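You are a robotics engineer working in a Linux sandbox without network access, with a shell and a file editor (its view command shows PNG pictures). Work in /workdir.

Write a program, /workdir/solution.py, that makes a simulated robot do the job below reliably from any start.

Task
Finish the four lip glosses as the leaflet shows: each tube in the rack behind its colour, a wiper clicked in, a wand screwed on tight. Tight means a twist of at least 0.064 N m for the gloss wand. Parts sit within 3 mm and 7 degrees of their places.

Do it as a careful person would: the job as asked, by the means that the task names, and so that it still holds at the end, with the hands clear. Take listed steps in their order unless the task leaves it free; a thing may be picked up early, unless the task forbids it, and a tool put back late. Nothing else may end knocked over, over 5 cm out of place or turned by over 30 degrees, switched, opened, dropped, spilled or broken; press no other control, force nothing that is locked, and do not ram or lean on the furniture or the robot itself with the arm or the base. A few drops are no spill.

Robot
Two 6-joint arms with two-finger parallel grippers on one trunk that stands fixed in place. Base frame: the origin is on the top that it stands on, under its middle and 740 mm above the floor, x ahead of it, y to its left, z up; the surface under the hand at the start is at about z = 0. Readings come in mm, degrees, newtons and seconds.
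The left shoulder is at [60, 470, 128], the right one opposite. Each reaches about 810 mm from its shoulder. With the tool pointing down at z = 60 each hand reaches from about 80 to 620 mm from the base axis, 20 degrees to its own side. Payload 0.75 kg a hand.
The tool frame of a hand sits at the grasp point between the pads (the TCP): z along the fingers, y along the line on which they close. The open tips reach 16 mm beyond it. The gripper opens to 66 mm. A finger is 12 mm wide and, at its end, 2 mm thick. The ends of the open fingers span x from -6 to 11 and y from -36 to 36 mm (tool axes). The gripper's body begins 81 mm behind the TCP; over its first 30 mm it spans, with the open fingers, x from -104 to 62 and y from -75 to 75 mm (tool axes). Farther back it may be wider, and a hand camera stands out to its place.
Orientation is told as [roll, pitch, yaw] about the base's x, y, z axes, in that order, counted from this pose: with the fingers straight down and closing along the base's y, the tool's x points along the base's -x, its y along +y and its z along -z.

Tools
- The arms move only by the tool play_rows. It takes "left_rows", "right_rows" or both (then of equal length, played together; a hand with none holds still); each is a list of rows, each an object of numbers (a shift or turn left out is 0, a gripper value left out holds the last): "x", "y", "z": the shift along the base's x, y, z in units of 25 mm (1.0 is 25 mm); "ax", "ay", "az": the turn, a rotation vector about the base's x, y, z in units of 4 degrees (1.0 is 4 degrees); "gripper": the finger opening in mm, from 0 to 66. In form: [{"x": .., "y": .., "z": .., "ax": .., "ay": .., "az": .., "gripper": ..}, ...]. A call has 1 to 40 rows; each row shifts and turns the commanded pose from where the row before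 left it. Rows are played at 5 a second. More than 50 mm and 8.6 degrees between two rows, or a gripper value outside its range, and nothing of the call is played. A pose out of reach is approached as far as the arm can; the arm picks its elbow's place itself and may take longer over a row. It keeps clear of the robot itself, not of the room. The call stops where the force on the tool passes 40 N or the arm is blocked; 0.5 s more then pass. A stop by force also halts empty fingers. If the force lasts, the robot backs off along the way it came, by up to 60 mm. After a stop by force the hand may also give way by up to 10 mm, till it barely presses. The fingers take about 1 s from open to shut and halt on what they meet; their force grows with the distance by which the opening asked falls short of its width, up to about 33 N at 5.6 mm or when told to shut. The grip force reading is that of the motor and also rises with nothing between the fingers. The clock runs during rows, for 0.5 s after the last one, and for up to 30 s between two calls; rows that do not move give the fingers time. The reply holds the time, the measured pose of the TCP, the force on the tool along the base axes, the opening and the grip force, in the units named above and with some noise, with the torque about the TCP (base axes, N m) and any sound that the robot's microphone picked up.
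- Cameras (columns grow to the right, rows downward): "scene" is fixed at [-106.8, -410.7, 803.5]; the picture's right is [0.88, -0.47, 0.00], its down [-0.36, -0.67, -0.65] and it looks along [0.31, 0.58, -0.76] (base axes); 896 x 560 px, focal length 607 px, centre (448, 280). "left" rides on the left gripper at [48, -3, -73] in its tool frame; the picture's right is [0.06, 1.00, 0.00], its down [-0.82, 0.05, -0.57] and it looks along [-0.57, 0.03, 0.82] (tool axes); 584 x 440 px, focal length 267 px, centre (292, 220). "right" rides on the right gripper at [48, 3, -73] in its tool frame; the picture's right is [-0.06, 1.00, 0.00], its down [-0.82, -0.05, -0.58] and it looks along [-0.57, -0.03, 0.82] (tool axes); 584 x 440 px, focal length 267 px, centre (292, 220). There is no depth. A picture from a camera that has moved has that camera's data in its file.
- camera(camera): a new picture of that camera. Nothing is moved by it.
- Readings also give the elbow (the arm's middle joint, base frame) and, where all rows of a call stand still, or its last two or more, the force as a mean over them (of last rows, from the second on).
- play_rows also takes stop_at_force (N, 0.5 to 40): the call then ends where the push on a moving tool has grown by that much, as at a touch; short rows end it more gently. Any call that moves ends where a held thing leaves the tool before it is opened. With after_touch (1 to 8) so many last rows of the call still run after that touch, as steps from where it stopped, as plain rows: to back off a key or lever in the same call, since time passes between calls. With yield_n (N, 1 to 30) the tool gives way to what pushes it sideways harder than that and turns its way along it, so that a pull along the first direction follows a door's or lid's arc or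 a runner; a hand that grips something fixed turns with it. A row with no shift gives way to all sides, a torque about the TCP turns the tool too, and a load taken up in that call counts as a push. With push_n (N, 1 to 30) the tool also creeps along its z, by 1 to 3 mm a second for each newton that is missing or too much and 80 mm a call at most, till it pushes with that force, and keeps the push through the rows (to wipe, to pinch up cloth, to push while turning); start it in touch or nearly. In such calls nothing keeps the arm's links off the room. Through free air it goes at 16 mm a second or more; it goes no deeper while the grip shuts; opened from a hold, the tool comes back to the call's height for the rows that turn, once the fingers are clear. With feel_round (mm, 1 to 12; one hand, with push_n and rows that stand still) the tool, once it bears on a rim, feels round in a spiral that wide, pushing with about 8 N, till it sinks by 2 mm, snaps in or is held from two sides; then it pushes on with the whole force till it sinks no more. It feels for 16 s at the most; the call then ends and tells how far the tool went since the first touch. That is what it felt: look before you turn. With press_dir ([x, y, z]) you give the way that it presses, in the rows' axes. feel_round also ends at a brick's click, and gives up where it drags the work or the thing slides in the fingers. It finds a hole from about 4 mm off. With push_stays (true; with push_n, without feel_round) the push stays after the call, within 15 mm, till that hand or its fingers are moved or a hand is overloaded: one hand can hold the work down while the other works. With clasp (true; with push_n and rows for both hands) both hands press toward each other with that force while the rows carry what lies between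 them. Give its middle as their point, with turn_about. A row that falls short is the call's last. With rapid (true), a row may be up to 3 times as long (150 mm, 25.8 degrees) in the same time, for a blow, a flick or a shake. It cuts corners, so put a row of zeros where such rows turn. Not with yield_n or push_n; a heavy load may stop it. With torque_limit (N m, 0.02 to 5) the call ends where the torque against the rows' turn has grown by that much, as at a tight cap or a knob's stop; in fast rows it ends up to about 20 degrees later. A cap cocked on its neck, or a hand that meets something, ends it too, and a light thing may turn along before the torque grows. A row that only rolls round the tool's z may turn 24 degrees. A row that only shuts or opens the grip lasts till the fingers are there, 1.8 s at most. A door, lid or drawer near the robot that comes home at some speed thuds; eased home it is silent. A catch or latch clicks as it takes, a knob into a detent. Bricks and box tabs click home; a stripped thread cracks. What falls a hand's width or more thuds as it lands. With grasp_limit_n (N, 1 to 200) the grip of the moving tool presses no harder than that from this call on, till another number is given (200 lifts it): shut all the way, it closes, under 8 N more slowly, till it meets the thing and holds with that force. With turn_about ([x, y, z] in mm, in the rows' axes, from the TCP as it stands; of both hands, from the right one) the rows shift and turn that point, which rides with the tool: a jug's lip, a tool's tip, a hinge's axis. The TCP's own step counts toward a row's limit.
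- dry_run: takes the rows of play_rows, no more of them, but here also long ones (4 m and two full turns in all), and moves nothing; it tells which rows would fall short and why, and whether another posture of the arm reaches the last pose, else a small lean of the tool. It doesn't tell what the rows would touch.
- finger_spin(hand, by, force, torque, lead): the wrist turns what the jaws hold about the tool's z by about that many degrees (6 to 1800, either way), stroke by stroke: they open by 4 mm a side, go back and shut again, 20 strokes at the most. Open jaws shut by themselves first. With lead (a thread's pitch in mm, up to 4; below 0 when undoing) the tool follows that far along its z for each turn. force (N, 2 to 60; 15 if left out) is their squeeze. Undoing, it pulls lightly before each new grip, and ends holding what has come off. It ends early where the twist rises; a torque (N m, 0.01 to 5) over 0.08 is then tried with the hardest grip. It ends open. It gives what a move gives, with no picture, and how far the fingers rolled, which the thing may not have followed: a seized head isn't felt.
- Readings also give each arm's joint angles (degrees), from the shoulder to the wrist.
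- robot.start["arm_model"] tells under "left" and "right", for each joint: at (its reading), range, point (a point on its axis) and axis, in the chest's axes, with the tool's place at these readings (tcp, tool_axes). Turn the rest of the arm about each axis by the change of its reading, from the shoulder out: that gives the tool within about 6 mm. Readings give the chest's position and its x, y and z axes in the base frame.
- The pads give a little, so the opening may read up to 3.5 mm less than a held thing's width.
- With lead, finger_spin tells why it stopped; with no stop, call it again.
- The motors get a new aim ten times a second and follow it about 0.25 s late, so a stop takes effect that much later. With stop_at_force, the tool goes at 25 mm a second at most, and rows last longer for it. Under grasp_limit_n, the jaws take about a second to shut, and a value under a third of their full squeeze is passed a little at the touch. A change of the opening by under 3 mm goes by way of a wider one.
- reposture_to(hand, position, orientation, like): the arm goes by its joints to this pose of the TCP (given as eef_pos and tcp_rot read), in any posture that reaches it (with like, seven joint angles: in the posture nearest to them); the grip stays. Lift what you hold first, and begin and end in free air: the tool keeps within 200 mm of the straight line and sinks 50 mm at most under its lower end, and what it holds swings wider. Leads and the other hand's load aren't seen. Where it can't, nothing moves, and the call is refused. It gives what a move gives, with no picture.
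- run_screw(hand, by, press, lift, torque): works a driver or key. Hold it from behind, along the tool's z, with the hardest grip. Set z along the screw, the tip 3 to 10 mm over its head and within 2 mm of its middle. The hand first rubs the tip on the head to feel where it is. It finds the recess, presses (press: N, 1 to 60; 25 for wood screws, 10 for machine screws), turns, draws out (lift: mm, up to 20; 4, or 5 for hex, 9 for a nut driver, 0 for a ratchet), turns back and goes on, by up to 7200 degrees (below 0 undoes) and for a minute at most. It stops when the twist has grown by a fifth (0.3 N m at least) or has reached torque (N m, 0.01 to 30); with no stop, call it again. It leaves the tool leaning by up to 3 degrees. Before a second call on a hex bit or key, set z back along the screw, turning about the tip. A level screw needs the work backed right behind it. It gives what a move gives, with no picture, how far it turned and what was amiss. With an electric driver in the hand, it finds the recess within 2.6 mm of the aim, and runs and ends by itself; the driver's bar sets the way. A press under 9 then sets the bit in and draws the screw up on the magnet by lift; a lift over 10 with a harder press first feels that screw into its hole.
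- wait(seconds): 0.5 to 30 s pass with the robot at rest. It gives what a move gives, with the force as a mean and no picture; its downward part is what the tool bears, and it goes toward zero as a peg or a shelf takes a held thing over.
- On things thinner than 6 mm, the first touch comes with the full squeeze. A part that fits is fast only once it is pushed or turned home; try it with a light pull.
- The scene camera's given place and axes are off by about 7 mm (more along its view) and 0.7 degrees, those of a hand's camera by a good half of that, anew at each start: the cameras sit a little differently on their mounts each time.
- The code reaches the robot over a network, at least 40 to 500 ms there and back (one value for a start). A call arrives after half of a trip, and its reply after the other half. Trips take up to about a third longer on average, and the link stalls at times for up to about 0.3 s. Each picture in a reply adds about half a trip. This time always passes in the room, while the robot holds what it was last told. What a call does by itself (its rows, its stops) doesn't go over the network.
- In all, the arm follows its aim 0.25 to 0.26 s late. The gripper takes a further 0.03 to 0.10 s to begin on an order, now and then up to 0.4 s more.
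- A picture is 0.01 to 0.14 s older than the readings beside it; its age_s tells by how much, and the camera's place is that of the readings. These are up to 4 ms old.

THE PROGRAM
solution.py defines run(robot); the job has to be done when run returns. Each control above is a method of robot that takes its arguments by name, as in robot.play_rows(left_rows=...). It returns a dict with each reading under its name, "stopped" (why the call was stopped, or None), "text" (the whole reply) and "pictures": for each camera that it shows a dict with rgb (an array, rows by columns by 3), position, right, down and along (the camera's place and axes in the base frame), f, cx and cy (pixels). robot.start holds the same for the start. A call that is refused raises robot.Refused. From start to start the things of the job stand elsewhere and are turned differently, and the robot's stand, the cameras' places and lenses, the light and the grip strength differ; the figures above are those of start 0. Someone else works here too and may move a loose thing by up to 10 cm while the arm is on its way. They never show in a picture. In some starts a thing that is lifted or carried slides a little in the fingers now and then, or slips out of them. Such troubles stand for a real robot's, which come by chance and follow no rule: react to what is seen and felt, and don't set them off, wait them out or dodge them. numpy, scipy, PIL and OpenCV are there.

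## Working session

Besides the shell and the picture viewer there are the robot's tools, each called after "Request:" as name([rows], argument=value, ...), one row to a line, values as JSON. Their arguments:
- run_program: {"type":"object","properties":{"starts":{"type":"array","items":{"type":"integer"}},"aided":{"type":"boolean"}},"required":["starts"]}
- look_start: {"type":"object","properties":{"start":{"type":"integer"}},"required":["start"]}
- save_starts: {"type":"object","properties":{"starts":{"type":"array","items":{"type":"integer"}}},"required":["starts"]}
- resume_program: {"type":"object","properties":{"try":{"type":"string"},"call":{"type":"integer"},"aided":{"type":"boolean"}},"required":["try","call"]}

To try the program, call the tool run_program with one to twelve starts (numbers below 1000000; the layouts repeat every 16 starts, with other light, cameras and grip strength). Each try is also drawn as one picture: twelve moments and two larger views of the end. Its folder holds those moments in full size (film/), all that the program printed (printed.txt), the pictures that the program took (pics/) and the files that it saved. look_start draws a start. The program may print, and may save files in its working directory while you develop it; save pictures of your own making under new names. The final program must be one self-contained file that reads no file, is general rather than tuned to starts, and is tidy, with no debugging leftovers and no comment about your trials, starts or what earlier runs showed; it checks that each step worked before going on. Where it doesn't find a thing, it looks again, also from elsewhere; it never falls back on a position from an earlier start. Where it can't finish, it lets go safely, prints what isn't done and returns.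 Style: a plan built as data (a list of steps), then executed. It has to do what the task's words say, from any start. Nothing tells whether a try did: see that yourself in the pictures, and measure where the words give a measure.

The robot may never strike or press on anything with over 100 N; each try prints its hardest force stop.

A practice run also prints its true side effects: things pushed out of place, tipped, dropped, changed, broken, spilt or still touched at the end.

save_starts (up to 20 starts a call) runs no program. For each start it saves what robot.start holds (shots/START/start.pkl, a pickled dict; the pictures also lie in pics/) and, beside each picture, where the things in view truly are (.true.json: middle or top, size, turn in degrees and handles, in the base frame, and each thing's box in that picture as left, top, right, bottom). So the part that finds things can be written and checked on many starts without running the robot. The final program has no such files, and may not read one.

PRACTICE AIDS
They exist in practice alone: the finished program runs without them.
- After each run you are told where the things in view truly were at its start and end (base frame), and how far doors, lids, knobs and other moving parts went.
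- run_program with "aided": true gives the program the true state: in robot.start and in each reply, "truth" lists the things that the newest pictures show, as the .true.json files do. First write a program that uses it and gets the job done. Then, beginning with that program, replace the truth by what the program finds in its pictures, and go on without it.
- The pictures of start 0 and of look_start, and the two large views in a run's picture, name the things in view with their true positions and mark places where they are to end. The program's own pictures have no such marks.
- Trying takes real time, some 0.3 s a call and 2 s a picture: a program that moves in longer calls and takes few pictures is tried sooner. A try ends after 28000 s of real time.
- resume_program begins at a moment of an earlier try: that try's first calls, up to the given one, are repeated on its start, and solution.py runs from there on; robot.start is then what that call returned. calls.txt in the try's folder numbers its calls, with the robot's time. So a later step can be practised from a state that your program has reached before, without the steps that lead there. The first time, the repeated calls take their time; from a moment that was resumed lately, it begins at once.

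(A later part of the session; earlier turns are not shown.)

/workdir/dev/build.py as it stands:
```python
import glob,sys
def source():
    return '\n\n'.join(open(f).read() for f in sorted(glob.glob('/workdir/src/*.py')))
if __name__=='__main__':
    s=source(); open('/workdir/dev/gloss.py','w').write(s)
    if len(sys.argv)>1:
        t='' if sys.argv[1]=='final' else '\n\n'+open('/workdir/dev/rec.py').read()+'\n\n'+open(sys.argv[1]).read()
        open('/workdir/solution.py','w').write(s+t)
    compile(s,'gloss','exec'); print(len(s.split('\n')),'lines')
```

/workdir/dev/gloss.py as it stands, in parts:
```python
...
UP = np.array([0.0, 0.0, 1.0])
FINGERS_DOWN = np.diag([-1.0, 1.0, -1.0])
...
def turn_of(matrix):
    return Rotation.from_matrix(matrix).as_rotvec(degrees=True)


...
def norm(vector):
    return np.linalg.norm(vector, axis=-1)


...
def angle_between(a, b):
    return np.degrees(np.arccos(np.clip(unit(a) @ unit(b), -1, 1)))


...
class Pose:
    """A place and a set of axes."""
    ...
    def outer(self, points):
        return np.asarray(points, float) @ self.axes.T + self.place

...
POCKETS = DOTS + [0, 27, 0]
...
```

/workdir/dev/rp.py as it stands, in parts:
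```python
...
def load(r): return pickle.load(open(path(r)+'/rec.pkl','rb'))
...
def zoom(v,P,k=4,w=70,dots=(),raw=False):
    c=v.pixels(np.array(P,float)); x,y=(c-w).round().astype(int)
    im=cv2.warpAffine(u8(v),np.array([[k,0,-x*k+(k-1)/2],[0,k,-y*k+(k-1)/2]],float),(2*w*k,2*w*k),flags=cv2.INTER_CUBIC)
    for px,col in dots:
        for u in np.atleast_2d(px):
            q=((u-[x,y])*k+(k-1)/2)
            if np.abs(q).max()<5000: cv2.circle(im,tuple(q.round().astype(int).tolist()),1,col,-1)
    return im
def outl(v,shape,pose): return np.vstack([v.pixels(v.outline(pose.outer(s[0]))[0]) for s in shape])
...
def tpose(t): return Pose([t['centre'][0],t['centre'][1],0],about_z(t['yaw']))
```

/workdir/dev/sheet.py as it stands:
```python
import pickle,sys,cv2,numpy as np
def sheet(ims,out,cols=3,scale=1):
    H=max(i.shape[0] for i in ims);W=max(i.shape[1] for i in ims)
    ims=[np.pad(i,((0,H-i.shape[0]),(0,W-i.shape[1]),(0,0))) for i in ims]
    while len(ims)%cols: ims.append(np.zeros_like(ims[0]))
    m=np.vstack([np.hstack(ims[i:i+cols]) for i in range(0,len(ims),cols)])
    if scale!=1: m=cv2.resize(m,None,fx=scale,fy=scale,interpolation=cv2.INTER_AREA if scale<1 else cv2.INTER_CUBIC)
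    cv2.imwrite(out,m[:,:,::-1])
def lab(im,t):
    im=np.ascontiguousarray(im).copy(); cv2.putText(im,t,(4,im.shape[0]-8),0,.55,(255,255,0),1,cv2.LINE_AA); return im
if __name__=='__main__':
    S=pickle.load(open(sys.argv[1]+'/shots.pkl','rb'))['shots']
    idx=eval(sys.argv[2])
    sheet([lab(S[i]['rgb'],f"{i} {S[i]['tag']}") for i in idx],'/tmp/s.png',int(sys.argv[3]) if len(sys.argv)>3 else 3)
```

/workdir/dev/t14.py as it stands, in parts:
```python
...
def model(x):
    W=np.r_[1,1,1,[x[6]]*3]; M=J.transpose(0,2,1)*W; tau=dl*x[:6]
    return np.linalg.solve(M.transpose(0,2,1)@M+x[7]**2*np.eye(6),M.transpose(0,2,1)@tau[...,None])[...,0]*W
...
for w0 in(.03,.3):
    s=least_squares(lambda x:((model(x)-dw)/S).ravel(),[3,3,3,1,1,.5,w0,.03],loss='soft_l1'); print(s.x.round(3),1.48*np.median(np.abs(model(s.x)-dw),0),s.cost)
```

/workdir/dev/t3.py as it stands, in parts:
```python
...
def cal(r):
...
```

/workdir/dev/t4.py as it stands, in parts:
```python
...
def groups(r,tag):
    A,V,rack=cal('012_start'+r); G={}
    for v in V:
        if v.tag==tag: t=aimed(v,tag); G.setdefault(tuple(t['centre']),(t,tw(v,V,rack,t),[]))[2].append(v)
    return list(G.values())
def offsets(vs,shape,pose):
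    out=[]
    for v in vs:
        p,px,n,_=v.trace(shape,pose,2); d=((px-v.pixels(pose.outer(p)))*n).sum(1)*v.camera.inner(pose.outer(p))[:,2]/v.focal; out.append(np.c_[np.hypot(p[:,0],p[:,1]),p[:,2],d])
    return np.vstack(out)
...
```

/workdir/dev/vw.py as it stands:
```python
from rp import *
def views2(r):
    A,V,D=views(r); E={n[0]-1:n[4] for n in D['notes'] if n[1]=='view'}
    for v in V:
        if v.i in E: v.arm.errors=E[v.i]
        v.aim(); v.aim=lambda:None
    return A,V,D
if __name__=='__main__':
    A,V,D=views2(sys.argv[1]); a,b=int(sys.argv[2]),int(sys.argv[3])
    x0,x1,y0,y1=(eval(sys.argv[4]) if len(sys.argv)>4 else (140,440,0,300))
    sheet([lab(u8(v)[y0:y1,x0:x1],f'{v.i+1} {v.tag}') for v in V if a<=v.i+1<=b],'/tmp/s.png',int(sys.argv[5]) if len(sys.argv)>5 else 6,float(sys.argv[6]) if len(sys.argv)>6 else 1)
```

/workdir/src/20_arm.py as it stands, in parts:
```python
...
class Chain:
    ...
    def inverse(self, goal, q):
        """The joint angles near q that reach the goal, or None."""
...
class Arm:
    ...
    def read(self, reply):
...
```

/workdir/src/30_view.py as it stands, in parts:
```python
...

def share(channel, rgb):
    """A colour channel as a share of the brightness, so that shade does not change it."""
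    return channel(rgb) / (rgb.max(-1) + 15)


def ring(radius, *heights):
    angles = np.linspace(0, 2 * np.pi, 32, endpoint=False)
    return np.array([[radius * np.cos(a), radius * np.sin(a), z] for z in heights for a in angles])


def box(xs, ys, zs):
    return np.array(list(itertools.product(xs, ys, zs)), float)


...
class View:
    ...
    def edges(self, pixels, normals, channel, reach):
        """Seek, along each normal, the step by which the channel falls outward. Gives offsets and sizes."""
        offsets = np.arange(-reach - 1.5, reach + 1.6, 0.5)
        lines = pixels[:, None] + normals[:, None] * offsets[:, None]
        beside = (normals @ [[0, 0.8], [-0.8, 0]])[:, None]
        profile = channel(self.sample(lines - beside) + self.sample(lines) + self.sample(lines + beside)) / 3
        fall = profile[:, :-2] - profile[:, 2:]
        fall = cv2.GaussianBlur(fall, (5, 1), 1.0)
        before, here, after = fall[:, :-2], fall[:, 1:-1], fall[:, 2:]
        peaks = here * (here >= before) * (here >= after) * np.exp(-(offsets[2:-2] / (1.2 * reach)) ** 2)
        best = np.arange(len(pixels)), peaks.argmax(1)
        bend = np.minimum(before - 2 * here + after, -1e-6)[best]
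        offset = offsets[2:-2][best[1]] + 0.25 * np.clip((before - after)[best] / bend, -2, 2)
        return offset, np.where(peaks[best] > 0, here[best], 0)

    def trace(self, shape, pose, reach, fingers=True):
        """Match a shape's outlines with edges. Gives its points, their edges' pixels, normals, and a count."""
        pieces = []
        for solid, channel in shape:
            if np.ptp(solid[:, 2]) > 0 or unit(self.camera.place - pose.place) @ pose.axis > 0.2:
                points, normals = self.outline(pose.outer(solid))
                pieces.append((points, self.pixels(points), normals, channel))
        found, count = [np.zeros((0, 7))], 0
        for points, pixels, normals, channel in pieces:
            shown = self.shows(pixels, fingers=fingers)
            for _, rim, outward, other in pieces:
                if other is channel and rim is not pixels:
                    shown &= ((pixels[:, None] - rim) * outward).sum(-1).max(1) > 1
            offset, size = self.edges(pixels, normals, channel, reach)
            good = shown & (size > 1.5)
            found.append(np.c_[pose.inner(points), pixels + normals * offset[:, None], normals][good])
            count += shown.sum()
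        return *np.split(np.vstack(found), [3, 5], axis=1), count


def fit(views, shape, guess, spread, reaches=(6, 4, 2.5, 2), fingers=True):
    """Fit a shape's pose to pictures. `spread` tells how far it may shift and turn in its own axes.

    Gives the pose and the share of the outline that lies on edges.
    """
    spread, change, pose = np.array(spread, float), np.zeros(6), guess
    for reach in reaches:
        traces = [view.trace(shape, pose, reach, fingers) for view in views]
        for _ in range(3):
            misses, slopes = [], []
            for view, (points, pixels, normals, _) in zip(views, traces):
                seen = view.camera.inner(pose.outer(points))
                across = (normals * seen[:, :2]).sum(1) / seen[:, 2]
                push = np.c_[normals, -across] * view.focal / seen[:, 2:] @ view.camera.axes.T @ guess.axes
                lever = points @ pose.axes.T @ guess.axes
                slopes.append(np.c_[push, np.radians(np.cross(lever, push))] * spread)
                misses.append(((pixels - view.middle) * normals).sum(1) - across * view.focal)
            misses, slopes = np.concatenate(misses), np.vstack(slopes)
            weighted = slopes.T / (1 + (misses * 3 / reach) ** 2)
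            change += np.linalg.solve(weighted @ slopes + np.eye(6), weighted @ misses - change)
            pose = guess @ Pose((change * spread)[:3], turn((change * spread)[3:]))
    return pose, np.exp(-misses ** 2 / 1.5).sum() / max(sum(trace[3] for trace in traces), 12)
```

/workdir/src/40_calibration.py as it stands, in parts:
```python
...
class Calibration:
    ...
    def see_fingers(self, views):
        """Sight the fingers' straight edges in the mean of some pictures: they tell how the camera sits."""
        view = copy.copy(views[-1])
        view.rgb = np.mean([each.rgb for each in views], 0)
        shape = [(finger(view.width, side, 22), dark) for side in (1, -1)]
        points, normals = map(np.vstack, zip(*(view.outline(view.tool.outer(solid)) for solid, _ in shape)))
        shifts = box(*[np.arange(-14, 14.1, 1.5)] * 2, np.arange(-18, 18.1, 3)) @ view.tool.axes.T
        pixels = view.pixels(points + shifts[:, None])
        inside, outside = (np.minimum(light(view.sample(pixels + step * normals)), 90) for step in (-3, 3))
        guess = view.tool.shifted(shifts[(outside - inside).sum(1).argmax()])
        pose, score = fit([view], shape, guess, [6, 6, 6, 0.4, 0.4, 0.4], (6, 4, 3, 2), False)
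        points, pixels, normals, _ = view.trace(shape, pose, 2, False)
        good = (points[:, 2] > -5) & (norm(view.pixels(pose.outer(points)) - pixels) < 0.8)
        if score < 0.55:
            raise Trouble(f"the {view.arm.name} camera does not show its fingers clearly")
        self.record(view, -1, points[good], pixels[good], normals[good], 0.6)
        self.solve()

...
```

```bash
cd /workdir/dev; sed -i 's/\[3,3,3,1,1,.5,w0,.03\]/[-3,-3,-3,-1,-1,-.5,w0,.03]/' t14.py; cat >> t14.py <<'E'
np.set_printoptions(linewidth=200)
for i in range(40,60): print(dl[i],dw[i],model(s.x)[i])
E
python t14.py 016_start27 016_start11 016_start43 017_start11 014_start11
```

```text
395 [3.2  6.9  2.44 0.13 0.08 0.08]
[-2.78 -2.5  -4.04 -1.05 -2.06 -0.87  0.    0.  ] [2.24 4.3  2.12 0.11 0.07 0.07] 3166.2301402601815
[-1.42 -2.12 -6.65  1.08 -5.4  -0.85  0.   -0.  ] [1.8  3.5  2.34 0.11 0.07 0.06] 2857.404863891581
[ 0.38 -0.24  0.31 -0.1  -0.28  0.03] [1.6  1.6  1.   0.09 0.08 0.04] [ 1.52  0.96  0.66 -0.02  0.01  0.  ]
[-0.    0.05 -0.1  -0.    0.15  0.  ] [ 1.    0.   -2.1  -0.03  0.02 -0.07] [ 0.12  0.31 -0.57  0.01 -0.   -0.  ]
[ 0.51 -0.   -0.12 -0.14  0.46  0.24] [ 3.1   2.3   0.3  -0.02  0.03 -0.06] [ 2.88  3.22 -1.96  0.02 -0.01  0.  ]
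[ 0.12  0.11 -0.6  -0.26 -0.24  0.24] [ -7.1  -15.    -4.4    0.18  -0.04   0.07] [ -4.27 -11.23   0.16   0.01  -0.01   0.01]
[-0.01 -0.02  0.11  0.   -0.09 -0.01] [ 2.6   4.8   4.3  -0.13  0.06  0.06] [ 0.18  0.48  0.48 -0.01  0.    0.  ]
[ 0.08 -0.07  0.11 -0.03 -0.18  0.08] [ 4.4   8.8   4.1  -0.37 -0.04 -0.06] [-0.01 -0.64  0.63 -0.01  0.    0.  ]
[-0.16  0.07 -0.79 -0.    0.13  0.23] [ -3.9  -11.9   -4.2    0.09  -0.04  -0.02] [-4.25 -9.02 -1.92  0.04 -0.02  0.  ]
[ 0.04  0.91 -0.   -0.   -0.07  0.22] [-5.5  -7.5   1.4   0.09  0.07  0.06] [-1.22 -3.19  3.76  0.   -0.    0.  ]
[-0.01  0.   -0.03 -0.03  0.38  0.01] [ 6.3  10.5   3.6  -0.27  0.02  0.01] [ 1.78  4.17 -1.37  0.02 -0.01 -0.  ]
[ 0.28 -0.08  0.13 -0.06 -0.19 -0.22] [ 3.5   6.4   2.5  -0.26  0.01 -0.03] [ 0.48 -0.73  0.67 -0.01  0.01 -0.01]
[-0.19  1.28 -0.77  0.01  0.09  0.1 ] [-10.5  -20.7   -2.4    0.23  -0.08  -0.02] [ -5.66 -12.19   3.08   0.04  -0.02  -0.  ]
[ 0.06  0.08  0.07 -0.06 -0.02  0.33] [-0.8   0.8   0.   -0.12  0.02  0.08] [ 0.36  0.33  0.54 -0.    0.    0.01]
[ 0.01 -0.15  0.15 -0.01 -0.23  0.01] [ 1.   -2.    2.4   0.09 -0.05  0.1 ] [-0.09 -0.32  0.55 -0.02  0.01  0.  ]
[ 0.03 -0.05  0.05 -0.2   0.24  0.17] [ 2.6   4.7   0.6  -0.05 -0.11  0.02] [ 1.72  3.5  -0.95  0.01 -0.01  0.01]
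[ 0.43 -0.36  0.13 -0.16 -0.05  0.19] [-1.1  -3.3  -2.5   0.25  0.    0.07] [ 1.98  1.63 -1.01 -0.01  0.01  0.  ]
[-0.54  0.32 -0.25  0.33  0.23 -0.25] [ 1.2   5.4   1.3  -0.27 -0.01 -0.11] [-2.07 -0.79 -0.05  0.02 -0.01 -0.01]
[ 0.02  0.04 -0.06 -0.09  0.06  0.15] [-0.2  -2.5   0.7   0.   -0.01 -0.05] [ 0.02 -0.29 -0.14  0.   -0.    0.  ]
[-0.04  0.01 -0.02 -0.14 -0.02 -0.01] [-2.7  -3.9  -1.8   0.18  0.01  0.09] [-0.19 -0.48  0.06 -0.   -0.    0.  ]
[-0.24  0.38  0.18  0.17 -0.29  0.12] [-2.4  -4.3   2.1  -0.17  0.    0.04] [-1.5  -1.68  2.96 -0.02  0.01  0.  ]
[ 0.   -0.2  -0.01 -0.02 -0.01  0.01] [-0.3  -3.5  -0.5   0.18 -0.08 -0.01] [ 0.12  0.24 -0.79 -0.    0.    0.  ]
```

```bash
cd /workdir/dev; cat lay.py | head -30; cat t2.py t3.py | head -70; python - <<'E'
import json,glob
from rp import *
for s in range(16):
    T={}
    for f in glob.glob(f'../shots/{s}/pics/*.true.json'):
        for t in json.load(open(f))['things']: T[(t['name'],tuple(t['centre']))]=t
    T=list(T.values()); r=[t for t in T if 'rack' in t['name']][0]; l=[t for t in T if 'leaf' in t['name']][0]
    P=tpose(r).outer(POCKETS); L=norm(P[:,:2]-[60,470]); R=norm(P[:,:2]-[60,-470])
    print(s,'x',P[:,0].round(),'L',L.round(),'R',R.round(),'worst near',np.minimum(L,R).max().round(),'leaf',l['centre'][0]-96,l['centre'][1],l['yaw'],[(t['name'][:4],t['centre'][:2]) for t in T if 'tray' in t['name']])
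E
```

```text
from geo import *
import json,glob
def truth(k):
    T={}
    for f in glob.glob(f'../shots/{k}/pics/*.true.json')+glob.glob(f'../shots/{k}/*.true.json'):
        d=json.load(open(f)); d=d if isinstance(d,list) else d.get('things',d)
        for t in d: T[t['name'],tuple(t['centre'])]=t
    return list(T.values())
if __name__=='__main__':
  ims=[]
  for k in range(16):
    im=np.full((330,480,3),255,'u1'); S=.42
    px=lambda p:(int(270-p[1]*S),int(320-p[0]*S))
    for t in truth(k):
        c=np.array(t['centre']);R=Rz(t.get('yaw',0));s=np.array(t['size'])/2
        P=[px(c+R@[a*s[0],b*s[1],0]) for a,b in((1,1),(1,-1),(-1,-1),(-1,1))]
        col=(200,0,0) if 'wand' in t['name'] and 'tray' not in t['name'] else (0,0,200) if 'wiper' in t['name'] else (0,0,0)
        cv2.polylines(im,[np.array(P)],True,col,1)
        if 'rack' in t['name']: cv2.circle(im,px(c+R@[-78,-18,0]),3,(255,0,200),-1)
        if 'leaf' in t['name']: print(k,t['centre'],t['size'],t.get('yaw'),t.get('tilt'))
        if ('wand' in t['name'] and 'tray' not in t['name'] and abs(c[2]-52)>2) or ('wiper' in t['name'] and abs(c[2]-21)>1): print('     ',{a:b for a,b in t.items() if a!='box'})
    for y in(470,-470): cv2.circle(im,px((60,y)),int(590*S),(0,180,0),1)
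    cv2.putText(im,str(k),(5,20),0,.7,(0,0,0),2); cv2.rectangle(im,(0,0),(479,329),(150,150,150))
    ims.append(im)
  sheet(ims,'/tmp/s.png',4)
from rp import *
import time
def calib(r,verbose=False,tags=('survey','rack')):
    A,V,D=views(r); C=Calibration(list(A.values())); order=None
    rack=things(V,'rack')[0]
    for a in A.values(): C.see_fingers([v for v in V if v.tag=='survey' and v.arm is a])
    for v in V:
        v.aim(); n=len(C.rows[v.arm])
        nf=len(C.rows[v.arm])-n
        f=find_rack(v,order) if v.tag in tags else None
        if f:
            pose,order,model,px=f; C.see(v,'rack',pose,model,px); v.aim()
            p,g=lay_flat(model,v.hit(px,27))
        if verbose: print(v.i,v.arm.name,v.tag,'fing',nf,len(find_dots(v)),(len(model),order[0],tpose(rack).change_to(p)[[0,1,5]],'%.2f'%g,'cost %.1f'%C.cost,len(C.placements)) if f else None)
    for v in V: v.aim()
    return A,V,C,order
if __name__=='__main__':
  for r in sys.argv[1:]:
    t=time.time(); A,V,C,order=calib(r,len(sys.argv)==2)
    print(r,order,'cost %.1f'%C.cost,len(C.placements),C.placements[-1],things(V,'rack')[0]['centre'],'t %.1f'%(time.time()-t))
    for a in A.values():
        m=C.misses(a,a.errors,C.placements); f=C.rows[a][:,1]<0
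        print('   ',a.name,a.errors,'fing',f.sum(),'%.2f'%(m[f].std()*.6),'dots',(~f).sum(),'%.2f'%(m[~f].std()*.3))
from t2 import *
import os
def cal(r):
    f=f'/tmp/cal_{r}.pkl'
    if not os.path.exists(f):
        A,V,C,order=calib(r); t=things(V,'rack')[0]; x=C.placements[-1]
        pickle.dump(({h:a.errors for h,a in A.items()},x),open(f,'wb'))
    E,x=pickle.load(open(f,'rb')); A,V,D=views(r)
    for h in A: A[h].errors=E[h]
    for v in V: v.aim()
    return A,V,Pose([x[0],x[1],0],about_z(x[2]))
def aimed(v,name):
    L=[t for t in v.truth if name in t['name']]
    return min(L,key=lambda t:norm(v.pixels(np.array(t['centre'],float))-[292,110]))
if __name__=='__main__':
  ims=[]
  for r in sys.argv[4:]:
    A,V,rack=cal('012_start'+r)
    for v in V:
        if v.tag==sys.argv[1]:
            t=aimed(v,v.tag); ims.append(lab(zoom(v,t['centre'],int(sys.argv[2]),int(sys.argv[3])),f"{r}/{v.i} z{t['centre'][2]:.0f} t{t['tilt']}"))
  sheet(ims,'/tmp/s.png',6)
0 x [273. 300. 327. 354.] L [340. 391. 443. 495.] R [708. 675. 644. 616.] worst near 495.0 leaf 451.0 160.0 -91.0 [('wand', [299.0, -146.0]), ('tube', [284.0, 388.0])]
1 x [124. 170. 216. 262.] L [447. 433. 424. 421.] R [501. 533. 568. 605.] worst near 447.0 leaf 426.0 67.0 -89.0 [('wand', [245.0, -195.0]), ('tube', [256.0, 346.0])]
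2 x [320. 274. 228. 182.] L [535. 492. 451. 413.] R [539. 541. 548. 559.] worst near 535.0 leaf 465.0 13.0 -86.0 [('wand', [297.0, -247.0]), ('tube', [300.0, 276.0])]
3 x [246. 275. 304. 333.] L [551. 522. 497. 476.] R [461. 512. 563. 615.] worst near 512.0 leaf 463.0 17.0 -90.0 [('wand', [295.0, -245.0]), ('tube', [286.0, 277.0])]
4 x [424. 375. 326. 276.] L [522. 477. 432. 390.] R [672. 662. 655. 653.] worst near 522.0 leaf 516.0 117.0 -89.0 [('wand', [310.0, -165.0]), ('tube', [346.0, 413.0])]
5 x [144. 193. 241. 290.] L [456. 484. 517. 552.] R [499. 492. 491. 495.] worst near 495.0 leaf 504.0 -83.0 -92.0 [('wand', [348.0, -291.0]), ('tube', [343.0, 255.0])]
6 x [300. 300. 300. 300.] L [380. 422. 466. 511.] R [688. 640. 592. 545.] worst near 511.0 leaf 428.0 97.0 -90.0 [('wand', [287.0, -143.0]), ('tube', [280.0, 395.0])]
7 x [281. 279. 277. 275.] L [443. 488. 534. 581.] R [598. 549. 501. 454.] worst near 501.0 leaf 474.0 -86.0 -92.0 [('wand', [286.0, -267.0]), ('tube', [298.0, 310.0])]
8 x [164. 210. 257. 304.] L [371. 407. 447. 489.] R [593. 581. 573. 571.] worst near 489.0 leaf 461.0 57.0 -94.0 [('wand', [281.0, -218.0]), ('tube', [289.0, 330.0])]
9 x [315. 294. 272. 251.] L [501. 533. 568. 605.] R [569. 517. 465. 413.] worst near 517.0 leaf 452.0 -126.0 -90.0 [('wand', [279.0, -313.0]), ('tube', [290.0, 261.0])]
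10 x [187. 236. 284. 332.] L [464. 461. 465. 474.] R [510. 543. 578. 616.] worst near 474.0 leaf 440.0 -100.0 -85.0 [('tube', [286.0, 278.0]), ('wand', [260.0, -277.0])]
11 x [230. 253. 277. 301.] L [556. 520. 488. 459.] R [444. 496. 548. 600.] worst near 496.0 leaf 466.0 21.0 -89.0 [('tube', [303.0, 264.0]), ('wand', [295.0, -245.0])]
12 x [187. 223. 260. 297.] L [521. 496. 476. 460.] R [453. 499. 547. 595.] worst near 496.0 leaf 463.0 -73.0 -92.0 [('tube', [275.0, 277.0]), ('wand', [300.0, -239.0])]
13 x [340. 305. 270. 235.] L [575. 525. 475. 425.] R [519. 535. 556. 580.] worst near 525.0 leaf 439.0 48.0 -89.0 [('wand', [289.0, -263.0]), ('tube', [277.0, 270.0])]
14 x [328. 284. 240. 196.] L [605. 561. 519. 479.] R [480. 481. 488. 500.] worst near 488.0 leaf 465.0 9.0 -87.0 [('wand', [297.0, -245.0]), ('tube', [292.0, 326.0])]
15 x [132. 183. 235. 287.] L [530. 542. 559. 580.] R [421. 430. 445. 466.] worst near 466.0 leaf 468.0 -46.0 -93.0 [('wand', [304.0, -270.0]), ('tube', [297.0, 304.0])]
```

```bash
cd /workdir/dev; cat > t15.py <<'E'
from t3 import *
A,V,rack=cal('012_start'+sys.argv[1])
ims=[]
for v in V:
    if v.tag=='survey': ims.append(lab(u8(v)[:330],f'{v.arm.name} {v.i}'))
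sheet(ims,'/tmp/s.png',3)
E
python t15.py 1
```

```text
(no output)
```

View /tmp/s.png

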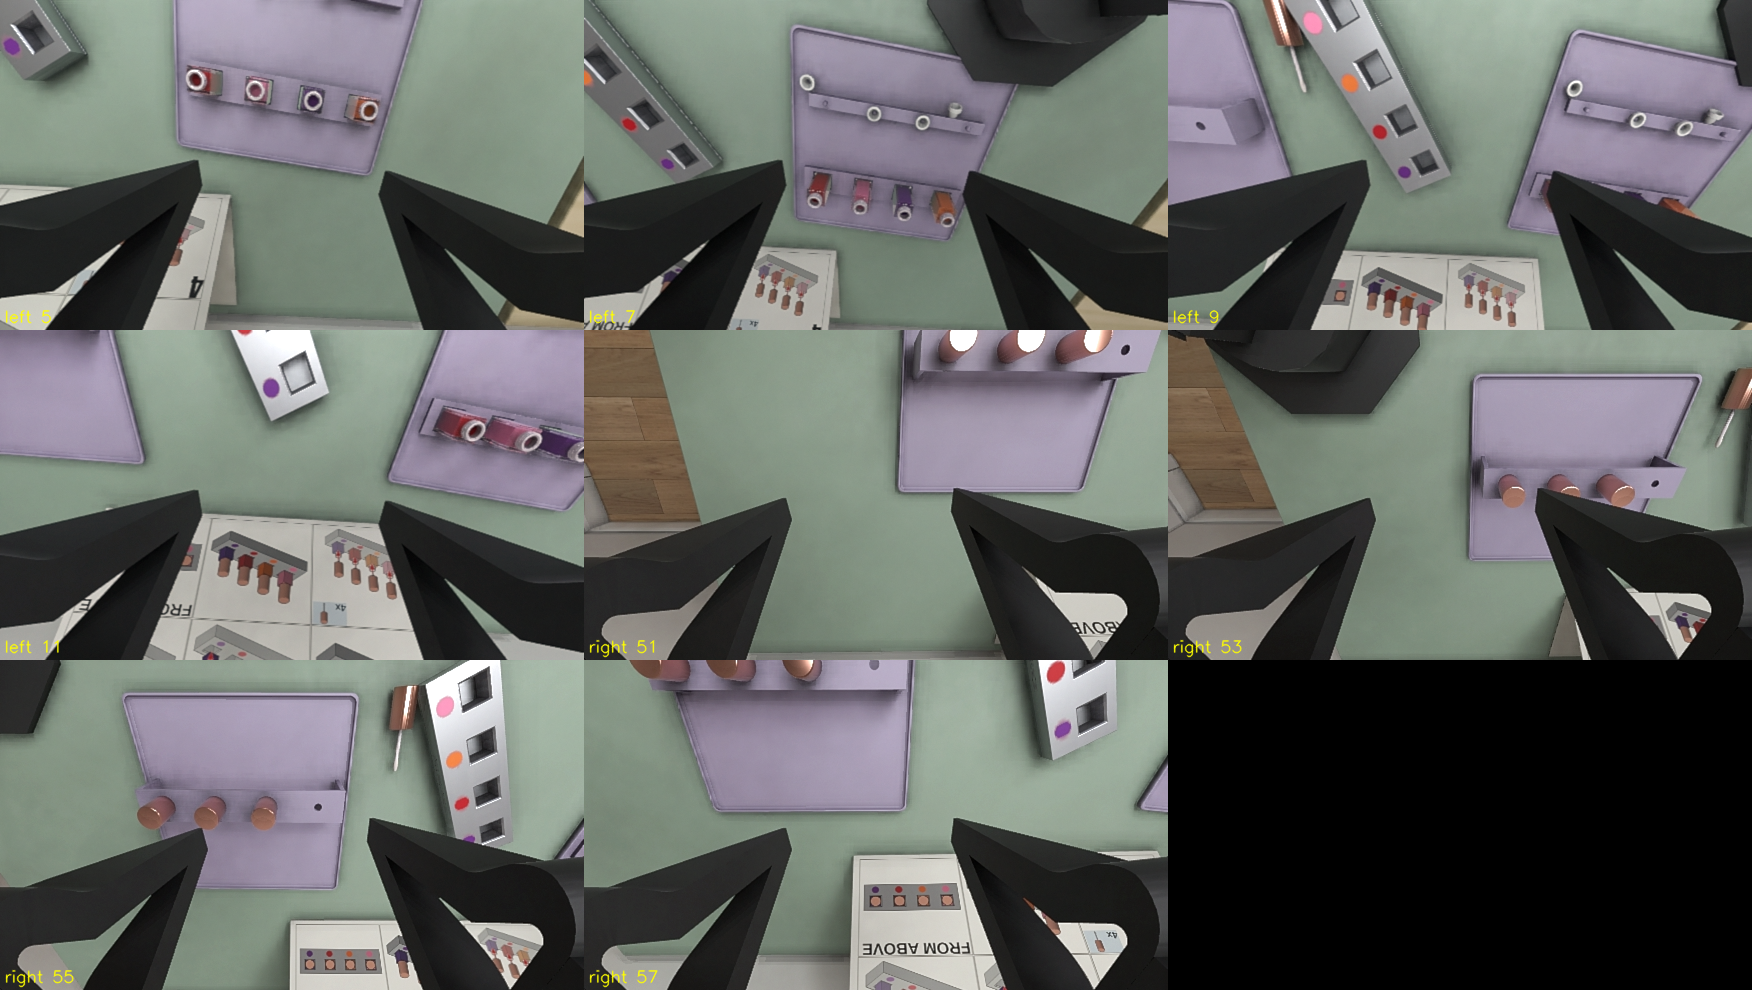

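```bash
cd /workdir/dev; cat > t16.py <<'E'
from t4 import *
ims=[]
for r in '0 1 2 4 7 14 12 11'.split():
    for t,c,vs in groups(r,'gloss tube')[:1]:
        for v in vs[:3]: ims.append(lab(zoom(v,c+[0,0,5],3,48),f"{r} {t['name'][:6]}"))
sheet(ims[:24],'/tmp/s.png',6)
E
python t16.py
```

```text
(no output)
```

View /tmp/s.png

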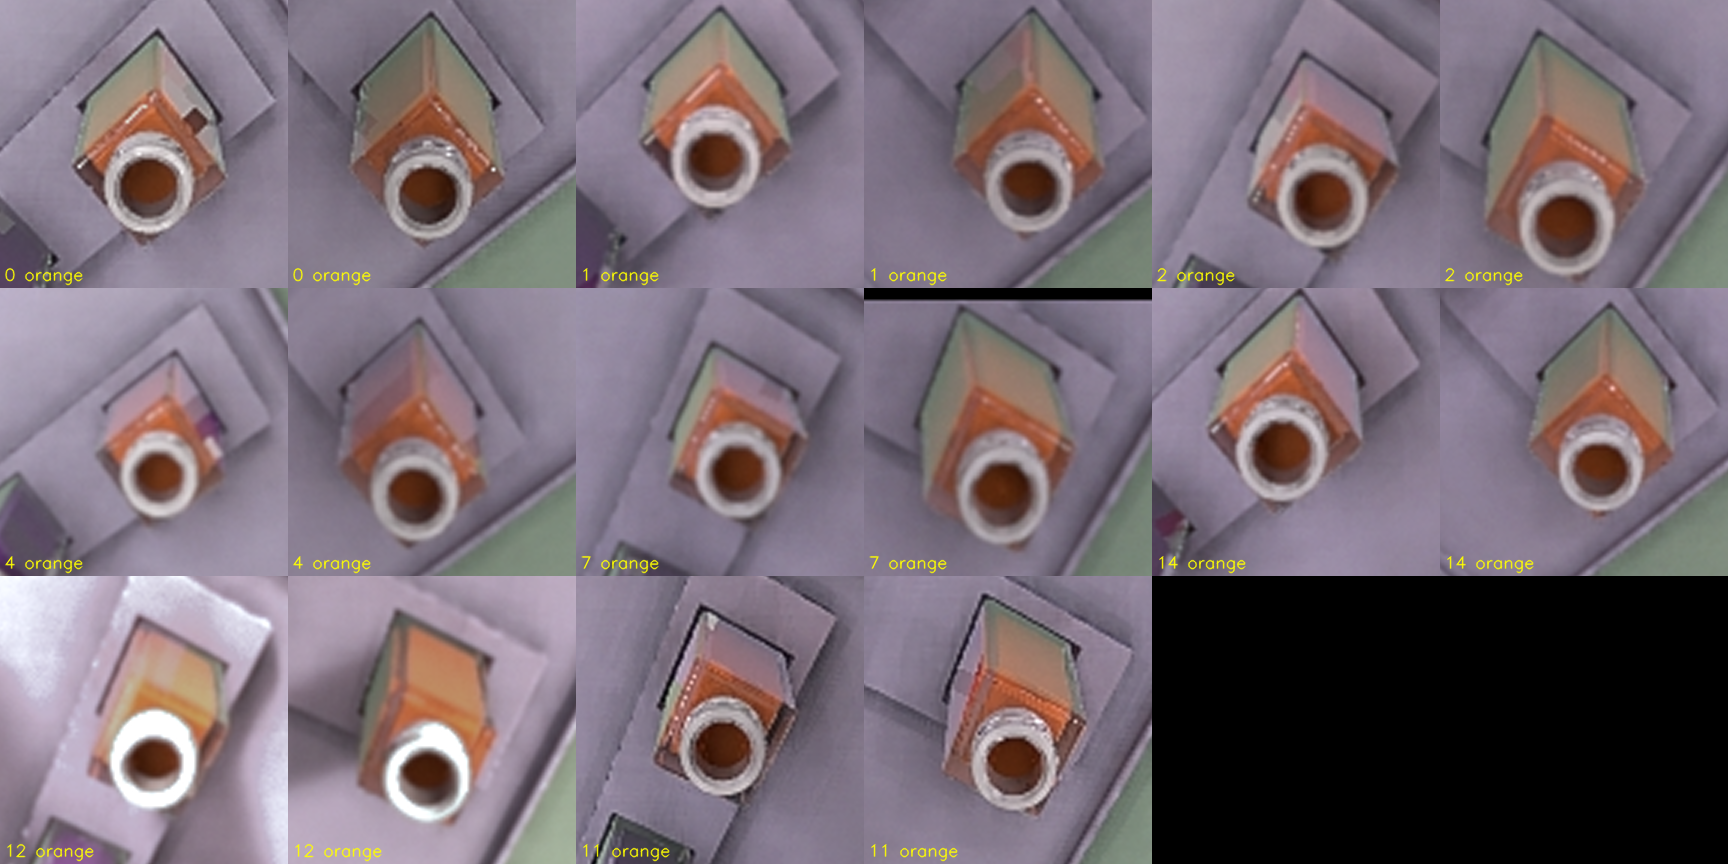

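```bash
cd /workdir/dev; python - <<'E'
p='../src/30_view.py'; s=open(p).read()
s=s.replace('''def share(channel, rgb):''','''def glass(rgb):
    """Any change of colour counts as an edge."""
    return rgb


def share(channel, rgb):''')
s=s.replace("        fall = cv2.GaussianBlur(fall, (5, 1), 1.0)\n","        fall = cv2.GaussianBlur(fall, (5, 1), 1.0)\n        if fall.ndim == 3:\n            fall = norm(fall) / 2\n")
s=s.replace('"""Match a shape\'s outlines with edges. Gives its points, their edges\' pixels, normals, and a count."""','"""Match a shape\'s outlines with edges: its points, their edges\' pixels, normals and strengths, a count."""')
s=s.replace("found, count = [np.zeros((0, 7))], 0","found, count = [np.zeros((0, 8))], 0")
s=s.replace("pixels + normals * offset[:, None], normals][good])","pixels + normals * offset[:, None], normals, size][good])")
s=s.replace("return *np.split(np.vstack(found), [3, 5], axis=1), count","found = np.vstack(found)\n        return found[:, :3], found[:, 3:5], found[:, 5:7], np.minimum(found[:, 7] / 7, 1), count")
s=s.replace("for view, (points, pixels, normals, _) in zip(views, traces):","for view, (points, pixels, normals, _, _) in zip(views, traces):")
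s=s.replace("        for _ in range(3):\n            misses","        strengths = np.concatenate([trace[3] for trace in traces])\n        for _ in range(3):\n            misses")
s=s.replace("weighted = slopes.T / (1 + (misses * 3 / reach) ** 2)","weighted = slopes.T * strengths / (1 + (misses * 3 / reach) ** 2)")
s=s.replace("np.exp(-misses ** 2 / 1.5).sum() / max(sum(trace[3] for trace in traces), 12)","strengths @ np.exp(-misses ** 2 / 1.5) / max(sum(trace[4] for trace in traces), 12)")
open(p,'w').write(s)
p='../src/40_calibration.py'; s=open(p).read()
s=s.replace("points, pixels, normals, _ = view.trace","points, pixels, normals, _, _ = view.trace"); open(p,'w').write(s)
s=open('t4.py').read().replace("p,px,n,_=v.trace","p,px,n,_,_=v.trace"); open('t4.py','w').write(s)
E
python build.py; cat > t17.py <<'E'
from vw import *
from t4 import offsets
kind=sys.argv[1]
SH={'tube':([(ring(7.75,0),light),(ring(5.3,0),dark),(box((-11,11),(-11,11),(-12,-59)),glass)],[3.5,0,-12],29.5,(2,75),21.2),
 'wiper':([(ring(7.25,0,-3),white),(np.vstack([ring(4.9,-3,-9.5),ring(3.3,-12)]),white),(ring(5.4,0),dark)],[3.5,0,12.5],6,(4,38),14.7),
 'wand':([(ring(11.3,-1.3,-36),copper),(ring(1.9,-36,-78),white)],[0,0,-8],39,(2,75),21.8)}
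shape,H0,half,z,w=SH[kind]; ims=[];O=[]
for r in '014_start11 016_start11 016_start27 016_start43 017_start11 017_start27'.split():
    A,V,D=views2(r)
    for v in V:
        if v.tag in('held0','held1','held2','held3') and abs(v.width-w)<1.2 and (v.arm.name=='right')==(kind=='wand'):
            g=v.tool@Pose(H0,FINGERS_DOWN); p,s=fit([v],shape,g,[2,1,2,1,4,2],(8,5,3,2,2)); H=v.tool.inverse()@p; O.append(offsets([v],shape,p))
            t=min([t for t in v.truth if kind in t['name'] and 'tray' not in t['name']],key=lambda t:norm(np.array(t['centre'])-v.tool.place))
            print(r,v.tag,H.place,turn_of(FINGERS_DOWN@H.axes),'%.2f'%s,'centre err',p.outer([0,0,-half])-t['centre'],'tilt %.1f'%angle_between(p.axis,UP),t['tilt'])
            if v.tag in('held1','held3','held2'): ims.append(lab(zoom(v,p.outer([0,0,-half*.6]),*z,dots=[(outl(v,shape,p),(0,255,0))]),r[2:]+v.tag))
O=np.vstack(O)
for k in sorted(set(map(tuple,np.c_[O[:,0].round(0),(O[:,1]/6).round()*6]))):
    m=(O[:,0].round(0)==k[0])&((O[:,1]/6).round()*6==k[1])
    if m.sum()>40: print(np.array(k),m.sum(),'%.2f +- %.2f'%(np.median(O[m,2]),O[m,2].std()))
sheet(ims[:12],'/tmp/s.png',6)
E
python t17.py tube
```

```text
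706 lines
014_start11 held0 [  2.92   0.26 -11.02] [-0.65 -0.59 -0.88] 0.70 centre err [ 0.97  0.26 -1.56] tilt 1.0 0
014_start11 held1 [  2.66   0.26 -10.46] [-0.72 -0.36 -0.47] 0.60 centre err [ 1.63  0.62 -2.36] tilt 1.0 0
014_start11 held2 [  2.57   0.27 -10.24] [ 0.   -2.27  0.05] 0.61 centre err [ 2.55 -0.61 -1.08] tilt 1.2 4
014_start11 held3 [  3.14   0.24 -11.21] [-1.1  -0.54 -0.58] 0.68 centre err [ 0.66 -0.23 -0.11] tilt 3.0 4
016_start11 held0 [ 3.09  0.48 -9.94] [-1.41 -0.73 -2.21] 0.63 centre err [ 1.43 -0.6  -2.05] tilt 1.2 1
016_start11 held1 [  3.22   0.49 -10.09] [ 0.76 -1.12 -0.55] 0.59 centre err [ 2.28  0.85 -1.52] tilt 1.3 1
016_start11 held2 [ 3.01  0.45 -9.79] [-0.99 -2.9  -0.46] 0.64 centre err [ 2.99 -1.52 -0.48] tilt 2.1 1
016_start11 held3 [  3.25   0.46 -10.26] [-1.36 -3.   -0.73] 0.71 centre err [ 1.44 -1.14 -0.14] tilt 2.7 0
016_start27 held0 [  2.69   0.78 -12.4 ] [-2.4   3.46 -0.4 ] 0.47 centre err [-2.32  0.32 -0.03] tilt 4.3 2
016_start27 held1 [  2.29   0.75 -11.77] [ 0.52  1.45 -1.51] 0.45 centre err [-0.99  1.52 -0.75] tilt 1.6 2
016_start27 held2 [ 0.98  0.77 -9.97] [-1.24 -2.79 -0.71] 0.54 centre err [ 3.17 -0.41 -1.33] tilt 2.2 1
016_start27 held3 [  1.28   0.73 -10.39] [-1.95 -0.75 -0.4 ] 0.57 centre err [ 1.74 -0.12 -1.04] tilt 2.0 1
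016_start43 held0 [  2.38   0.33 -10.22] [-0.85 -0.12 -0.43] 0.67 centre err [ 0.59  0.45 -2.61] tilt 0.6 0
016_start43 held1 [  2.53   0.33 -10.31] [ 0.78  0.25 -2.15] 0.54 centre err [ 1.01  1.38 -2.03] tilt 1.4 0
016_start43 held2 [ 2.    0.35 -9.53] [-0.35 -2.36 -0.85] 0.56 centre err [ 3.   -0.03 -1.21] tilt 2.3 0
016_start43 held3 [ 2.2   0.31 -9.82] [-1.17 -2.4   0.2 ] 0.64 centre err [ 1.62 -0.78 -1.2 ] tilt 2.6 0
017_start11 held0 [  3.26   0.59 -10.  ] [-1.63 -0.8  -0.84] 0.65 centre err [ 1.76  0.49 -2.58] tilt 1.4 1
017_start11 held1 [  3.64   0.62 -10.49] [ 0.42 -1.   -0.36] 0.55 centre err [ 1.81  2.22 -1.28] tilt 1.2 1
017_start11 held2 [  3.42   0.56 -10.31] [-1.38 -2.68  0.46] 0.65 centre err [ 3.22 -0.4  -0.88] tilt 2.6 1
017_start11 held3 [  3.47   0.54 -10.45] [-0.82 -2.65  0.93] 0.70 centre err [ 3.01 -0.38 -0.56] tilt 2.7 1
017_start27 held0 [  2.65   0.34 -10.69] [-1.4  -0.33 -0.23] 0.59 centre err [-0.54 -0.58 -1.86] tilt 1.2 0
017_start27 held1 [  2.7    0.37 -10.69] [ 1.23  0.6  -1.09] 0.50 centre err [-0.53  0.45 -1.81] tilt 1.7 0
017_start27 held2 [ 2.09  0.36 -9.74] [-0.14 -2.71 -0.99] 0.57 centre err [ 0.21 -0.59 -0.93] tilt 2.4 0
017_start27 held3 [  2.27   0.33 -10.04] [-1.35 -2.77 -0.1 ] 0.61 centre err [ 0.16 -0.64 -0.7 ] tilt 2.8 0
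[5. 0.] 1011 0.08 +- 0.13
[8. 0.] 1192 -0.04 +- 0.25
[ 11. -60.] 140 0.07 +- 0.09
[ 11. -12.] 70 -0.01 +- 0.34
[ 12. -60.] 100 0.04 +- 0.18
[ 12. -12.] 67 0.19 +- 0.48
[ 13. -60.] 74 0.04 +- 0.18
[ 13. -12.] 71 0.06 +- 0.44
[ 14. -60.] 61 -0.07 +- 0.26
[ 14. -12.] 70 0.08 +- 0.40
[ 15. -60.] 45 -0.04 +- 0.36
[ 15. -12.] 66 0.33 +- 0.48
[ 16. -60.] 43 -0.02 +- 0.50
[ 16. -54.] 87 -0.14 +- 0.38
[ 16. -48.] 92 -0.15 +- 0.36
[ 16. -42.] 92 -0.16 +- 0.34
[ 16. -36.] 93 -0.13 +- 0.32
[ 16. -30.] 100 -0.15 +- 0.26
[ 16. -24.] 94 -0.17 +- 0.23
[ 16. -18.] 60 -0.11 +- 0.30
```

View /tmp/s.png

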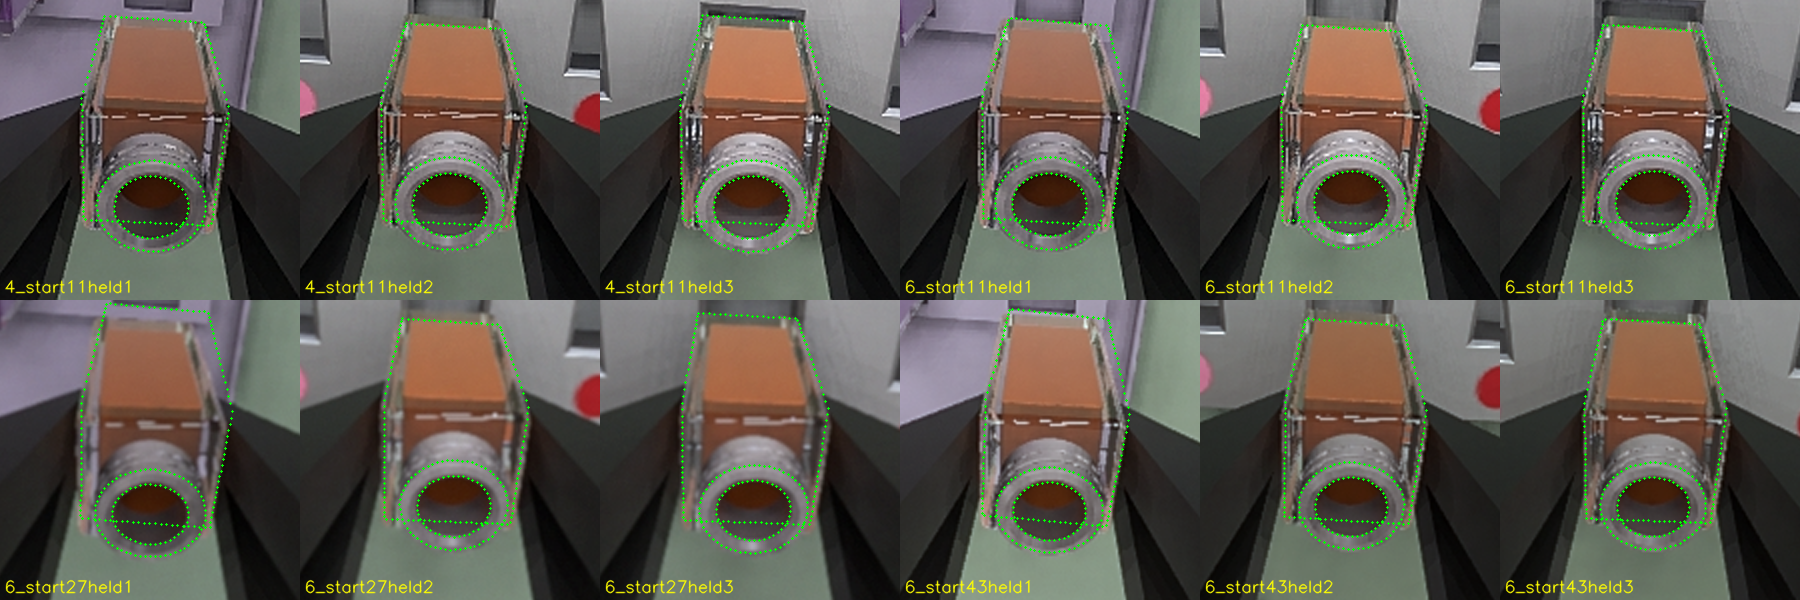

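```bash
cd /workdir/dev; sed -i "s/(box((-11,11),(-11,11),(-12,-59)),glass)\]/(box((-CW,CW),(-CW,CW),(-CT,-CB)),vivid)]/; s/^kind=sys.argv\[1\]/kind=sys.argv[1]; CW,CT,CB=map(float,(sys.argv[2:] or [0,0,0]))/" t17.py; python t17.py tube 8.7 13.5 56
```

```text
014_start11 held0 [  3.     0.26 -11.1 ] [-0.51 -1.   -1.95] 0.62 centre err [ 1.1   0.34 -1.47] tilt 1.3 0
014_start11 held1 [  2.95   0.26 -10.92] [-0.31  0.6  -1.16] 0.56 centre err [ 0.83  0.79 -1.91] tilt 0.1 0
014_start11 held2 [  3.09   0.24 -11.02] [-0.26  0.57 -0.77] 0.63 centre err [ 0.76  0.14 -0.21] tilt 3.9 4
014_start11 held3 [  3.26   0.23 -11.37] [-0.14  0.52 -0.74] 0.62 centre err [0.3  0.51 0.09] tilt 3.9 4
016_start11 held0 [ 3.13  0.48 -9.97] [-1.05 -1.37 -2.31] 0.58 centre err [ 1.71 -0.39 -2.02] tilt 1.3 1
016_start11 held1 [  3.14   0.49 -10.  ] [-0.88  0.04 -1.04] 0.58 centre err [ 1.82 -0.03 -1.61] tilt 0.8 1
016_start11 held2 [  3.22   0.46 -10.08] [-0.81  0.05 -1.07] 0.63 centre err [ 1.51 -0.62 -0.22] tilt 0.8 1
016_start11 held3 [  3.49   0.44 -10.57] [-0.72 -0.05 -1.02] 0.63 centre err [ 0.03 -0.06  0.14] tilt 0.4 0
016_start27 held0 [  1.5    0.84 -10.77] [-1.61 -1.43 -1.69] 0.52 centre err [ 1.33  1.02 -1.73] tilt 1.9 2
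016_start27 held1 [  1.36   0.83 -10.54] [-1.83  0.02 -1.59] 0.51 centre err [ 0.74  0.52 -1.98] tilt 1.6 2
016_start27 held2 [  1.32   0.78 -10.42] [-1.4   0.16 -0.61] 0.55 centre err [ 1.5   0.38 -0.89] tilt 1.1 1
016_start27 held3 [  1.28   0.78 -10.39] [-1.57  0.25 -1.15] 0.56 centre err [ 1.39  0.34 -1.04] tilt 1.5 1
016_start43 held0 [  2.48   0.33 -10.39] [-0.52 -0.36 -0.99] 0.55 centre err [ 0.59  0.62 -2.45] tilt 0.5 0
016_start43 held1 [  2.36   0.34 -10.1 ] [-0.56  0.6  -1.13] 0.57 centre err [ 1.03  0.7  -2.25] tilt 0.5 0
016_start43 held2 [  2.61   0.31 -10.35] [-0.36  0.49 -0.48] 0.59 centre err [ 1.15  0.89 -0.41] tilt 0.6 0
016_start43 held3 [  2.67   0.3  -10.42] [-0.39  0.49 -0.69] 0.59 centre err [ 0.06  0.47 -0.63] tilt 0.4 0
017_start11 held0 [  3.52   0.6  -10.35] [-1.36 -1.2  -1.81] 0.55 centre err [ 1.69  0.63 -2.23] tilt 1.5 1
017_start11 held1 [  3.54   0.61 -10.39] [-1.4   0.16 -2.16] 0.57 centre err [ 1.36  1.24 -1.38] tilt 1.0 1
017_start11 held2 [  3.63   0.58 -10.56] [-1.    0.28 -0.58] 0.61 centre err [ 1.77  0.59 -0.66] tilt 0.6 1
017_start11 held3 [  3.77   0.56 -10.82] [-0.99  0.26 -0.63] 0.61 centre err [ 1.38  0.37 -0.22] tilt 0.7 1
017_start27 held0 [  3.33   0.31 -11.66] [-1.79  2.05  0.61] 0.48 centre err [-2.41 -0.95 -0.86] tilt 2.8 0
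017_start27 held1 [  2.39   0.36 -10.3 ] [-0.58  0.11 -1.94] 0.52 centre err [ 0.08 -0.44 -2.22] tilt 0.3 0
017_start27 held2 [  2.55   0.33 -10.46] [-0.52  0.15 -1.38] 0.57 centre err [-1.6   0.1  -0.24] tilt 0.6 0
017_start27 held3 [  2.61   0.31 -10.54] [-0.48  0.18 -1.04] 0.57 centre err [-1.29  0.6  -0.23] tilt 0.3 0
[5. 0.] 1008 0.07 +- 0.11
[8. 0.] 1204 -0.04 +- 0.25
[  9. -54.] 165 0.08 +- 0.22
[  9. -12.] 249 0.16 +- 0.47
[ 10. -54.] 86 0.06 +- 0.27
[ 10. -12.] 42 -0.47 +- 0.52
[ 11. -54.] 67 0.08 +- 0.27
[ 12. -54.] 145 -0.06 +- 0.33
[ 12. -48.] 108 -0.08 +- 0.28
[ 12. -42.] 118 -0.18 +- 0.19
[ 12. -36.] 107 -0.21 +- 0.18
[ 12. -30.] 122 -0.32 +- 0.16
[ 12. -24.] 98 -0.34 +- 0.18
```

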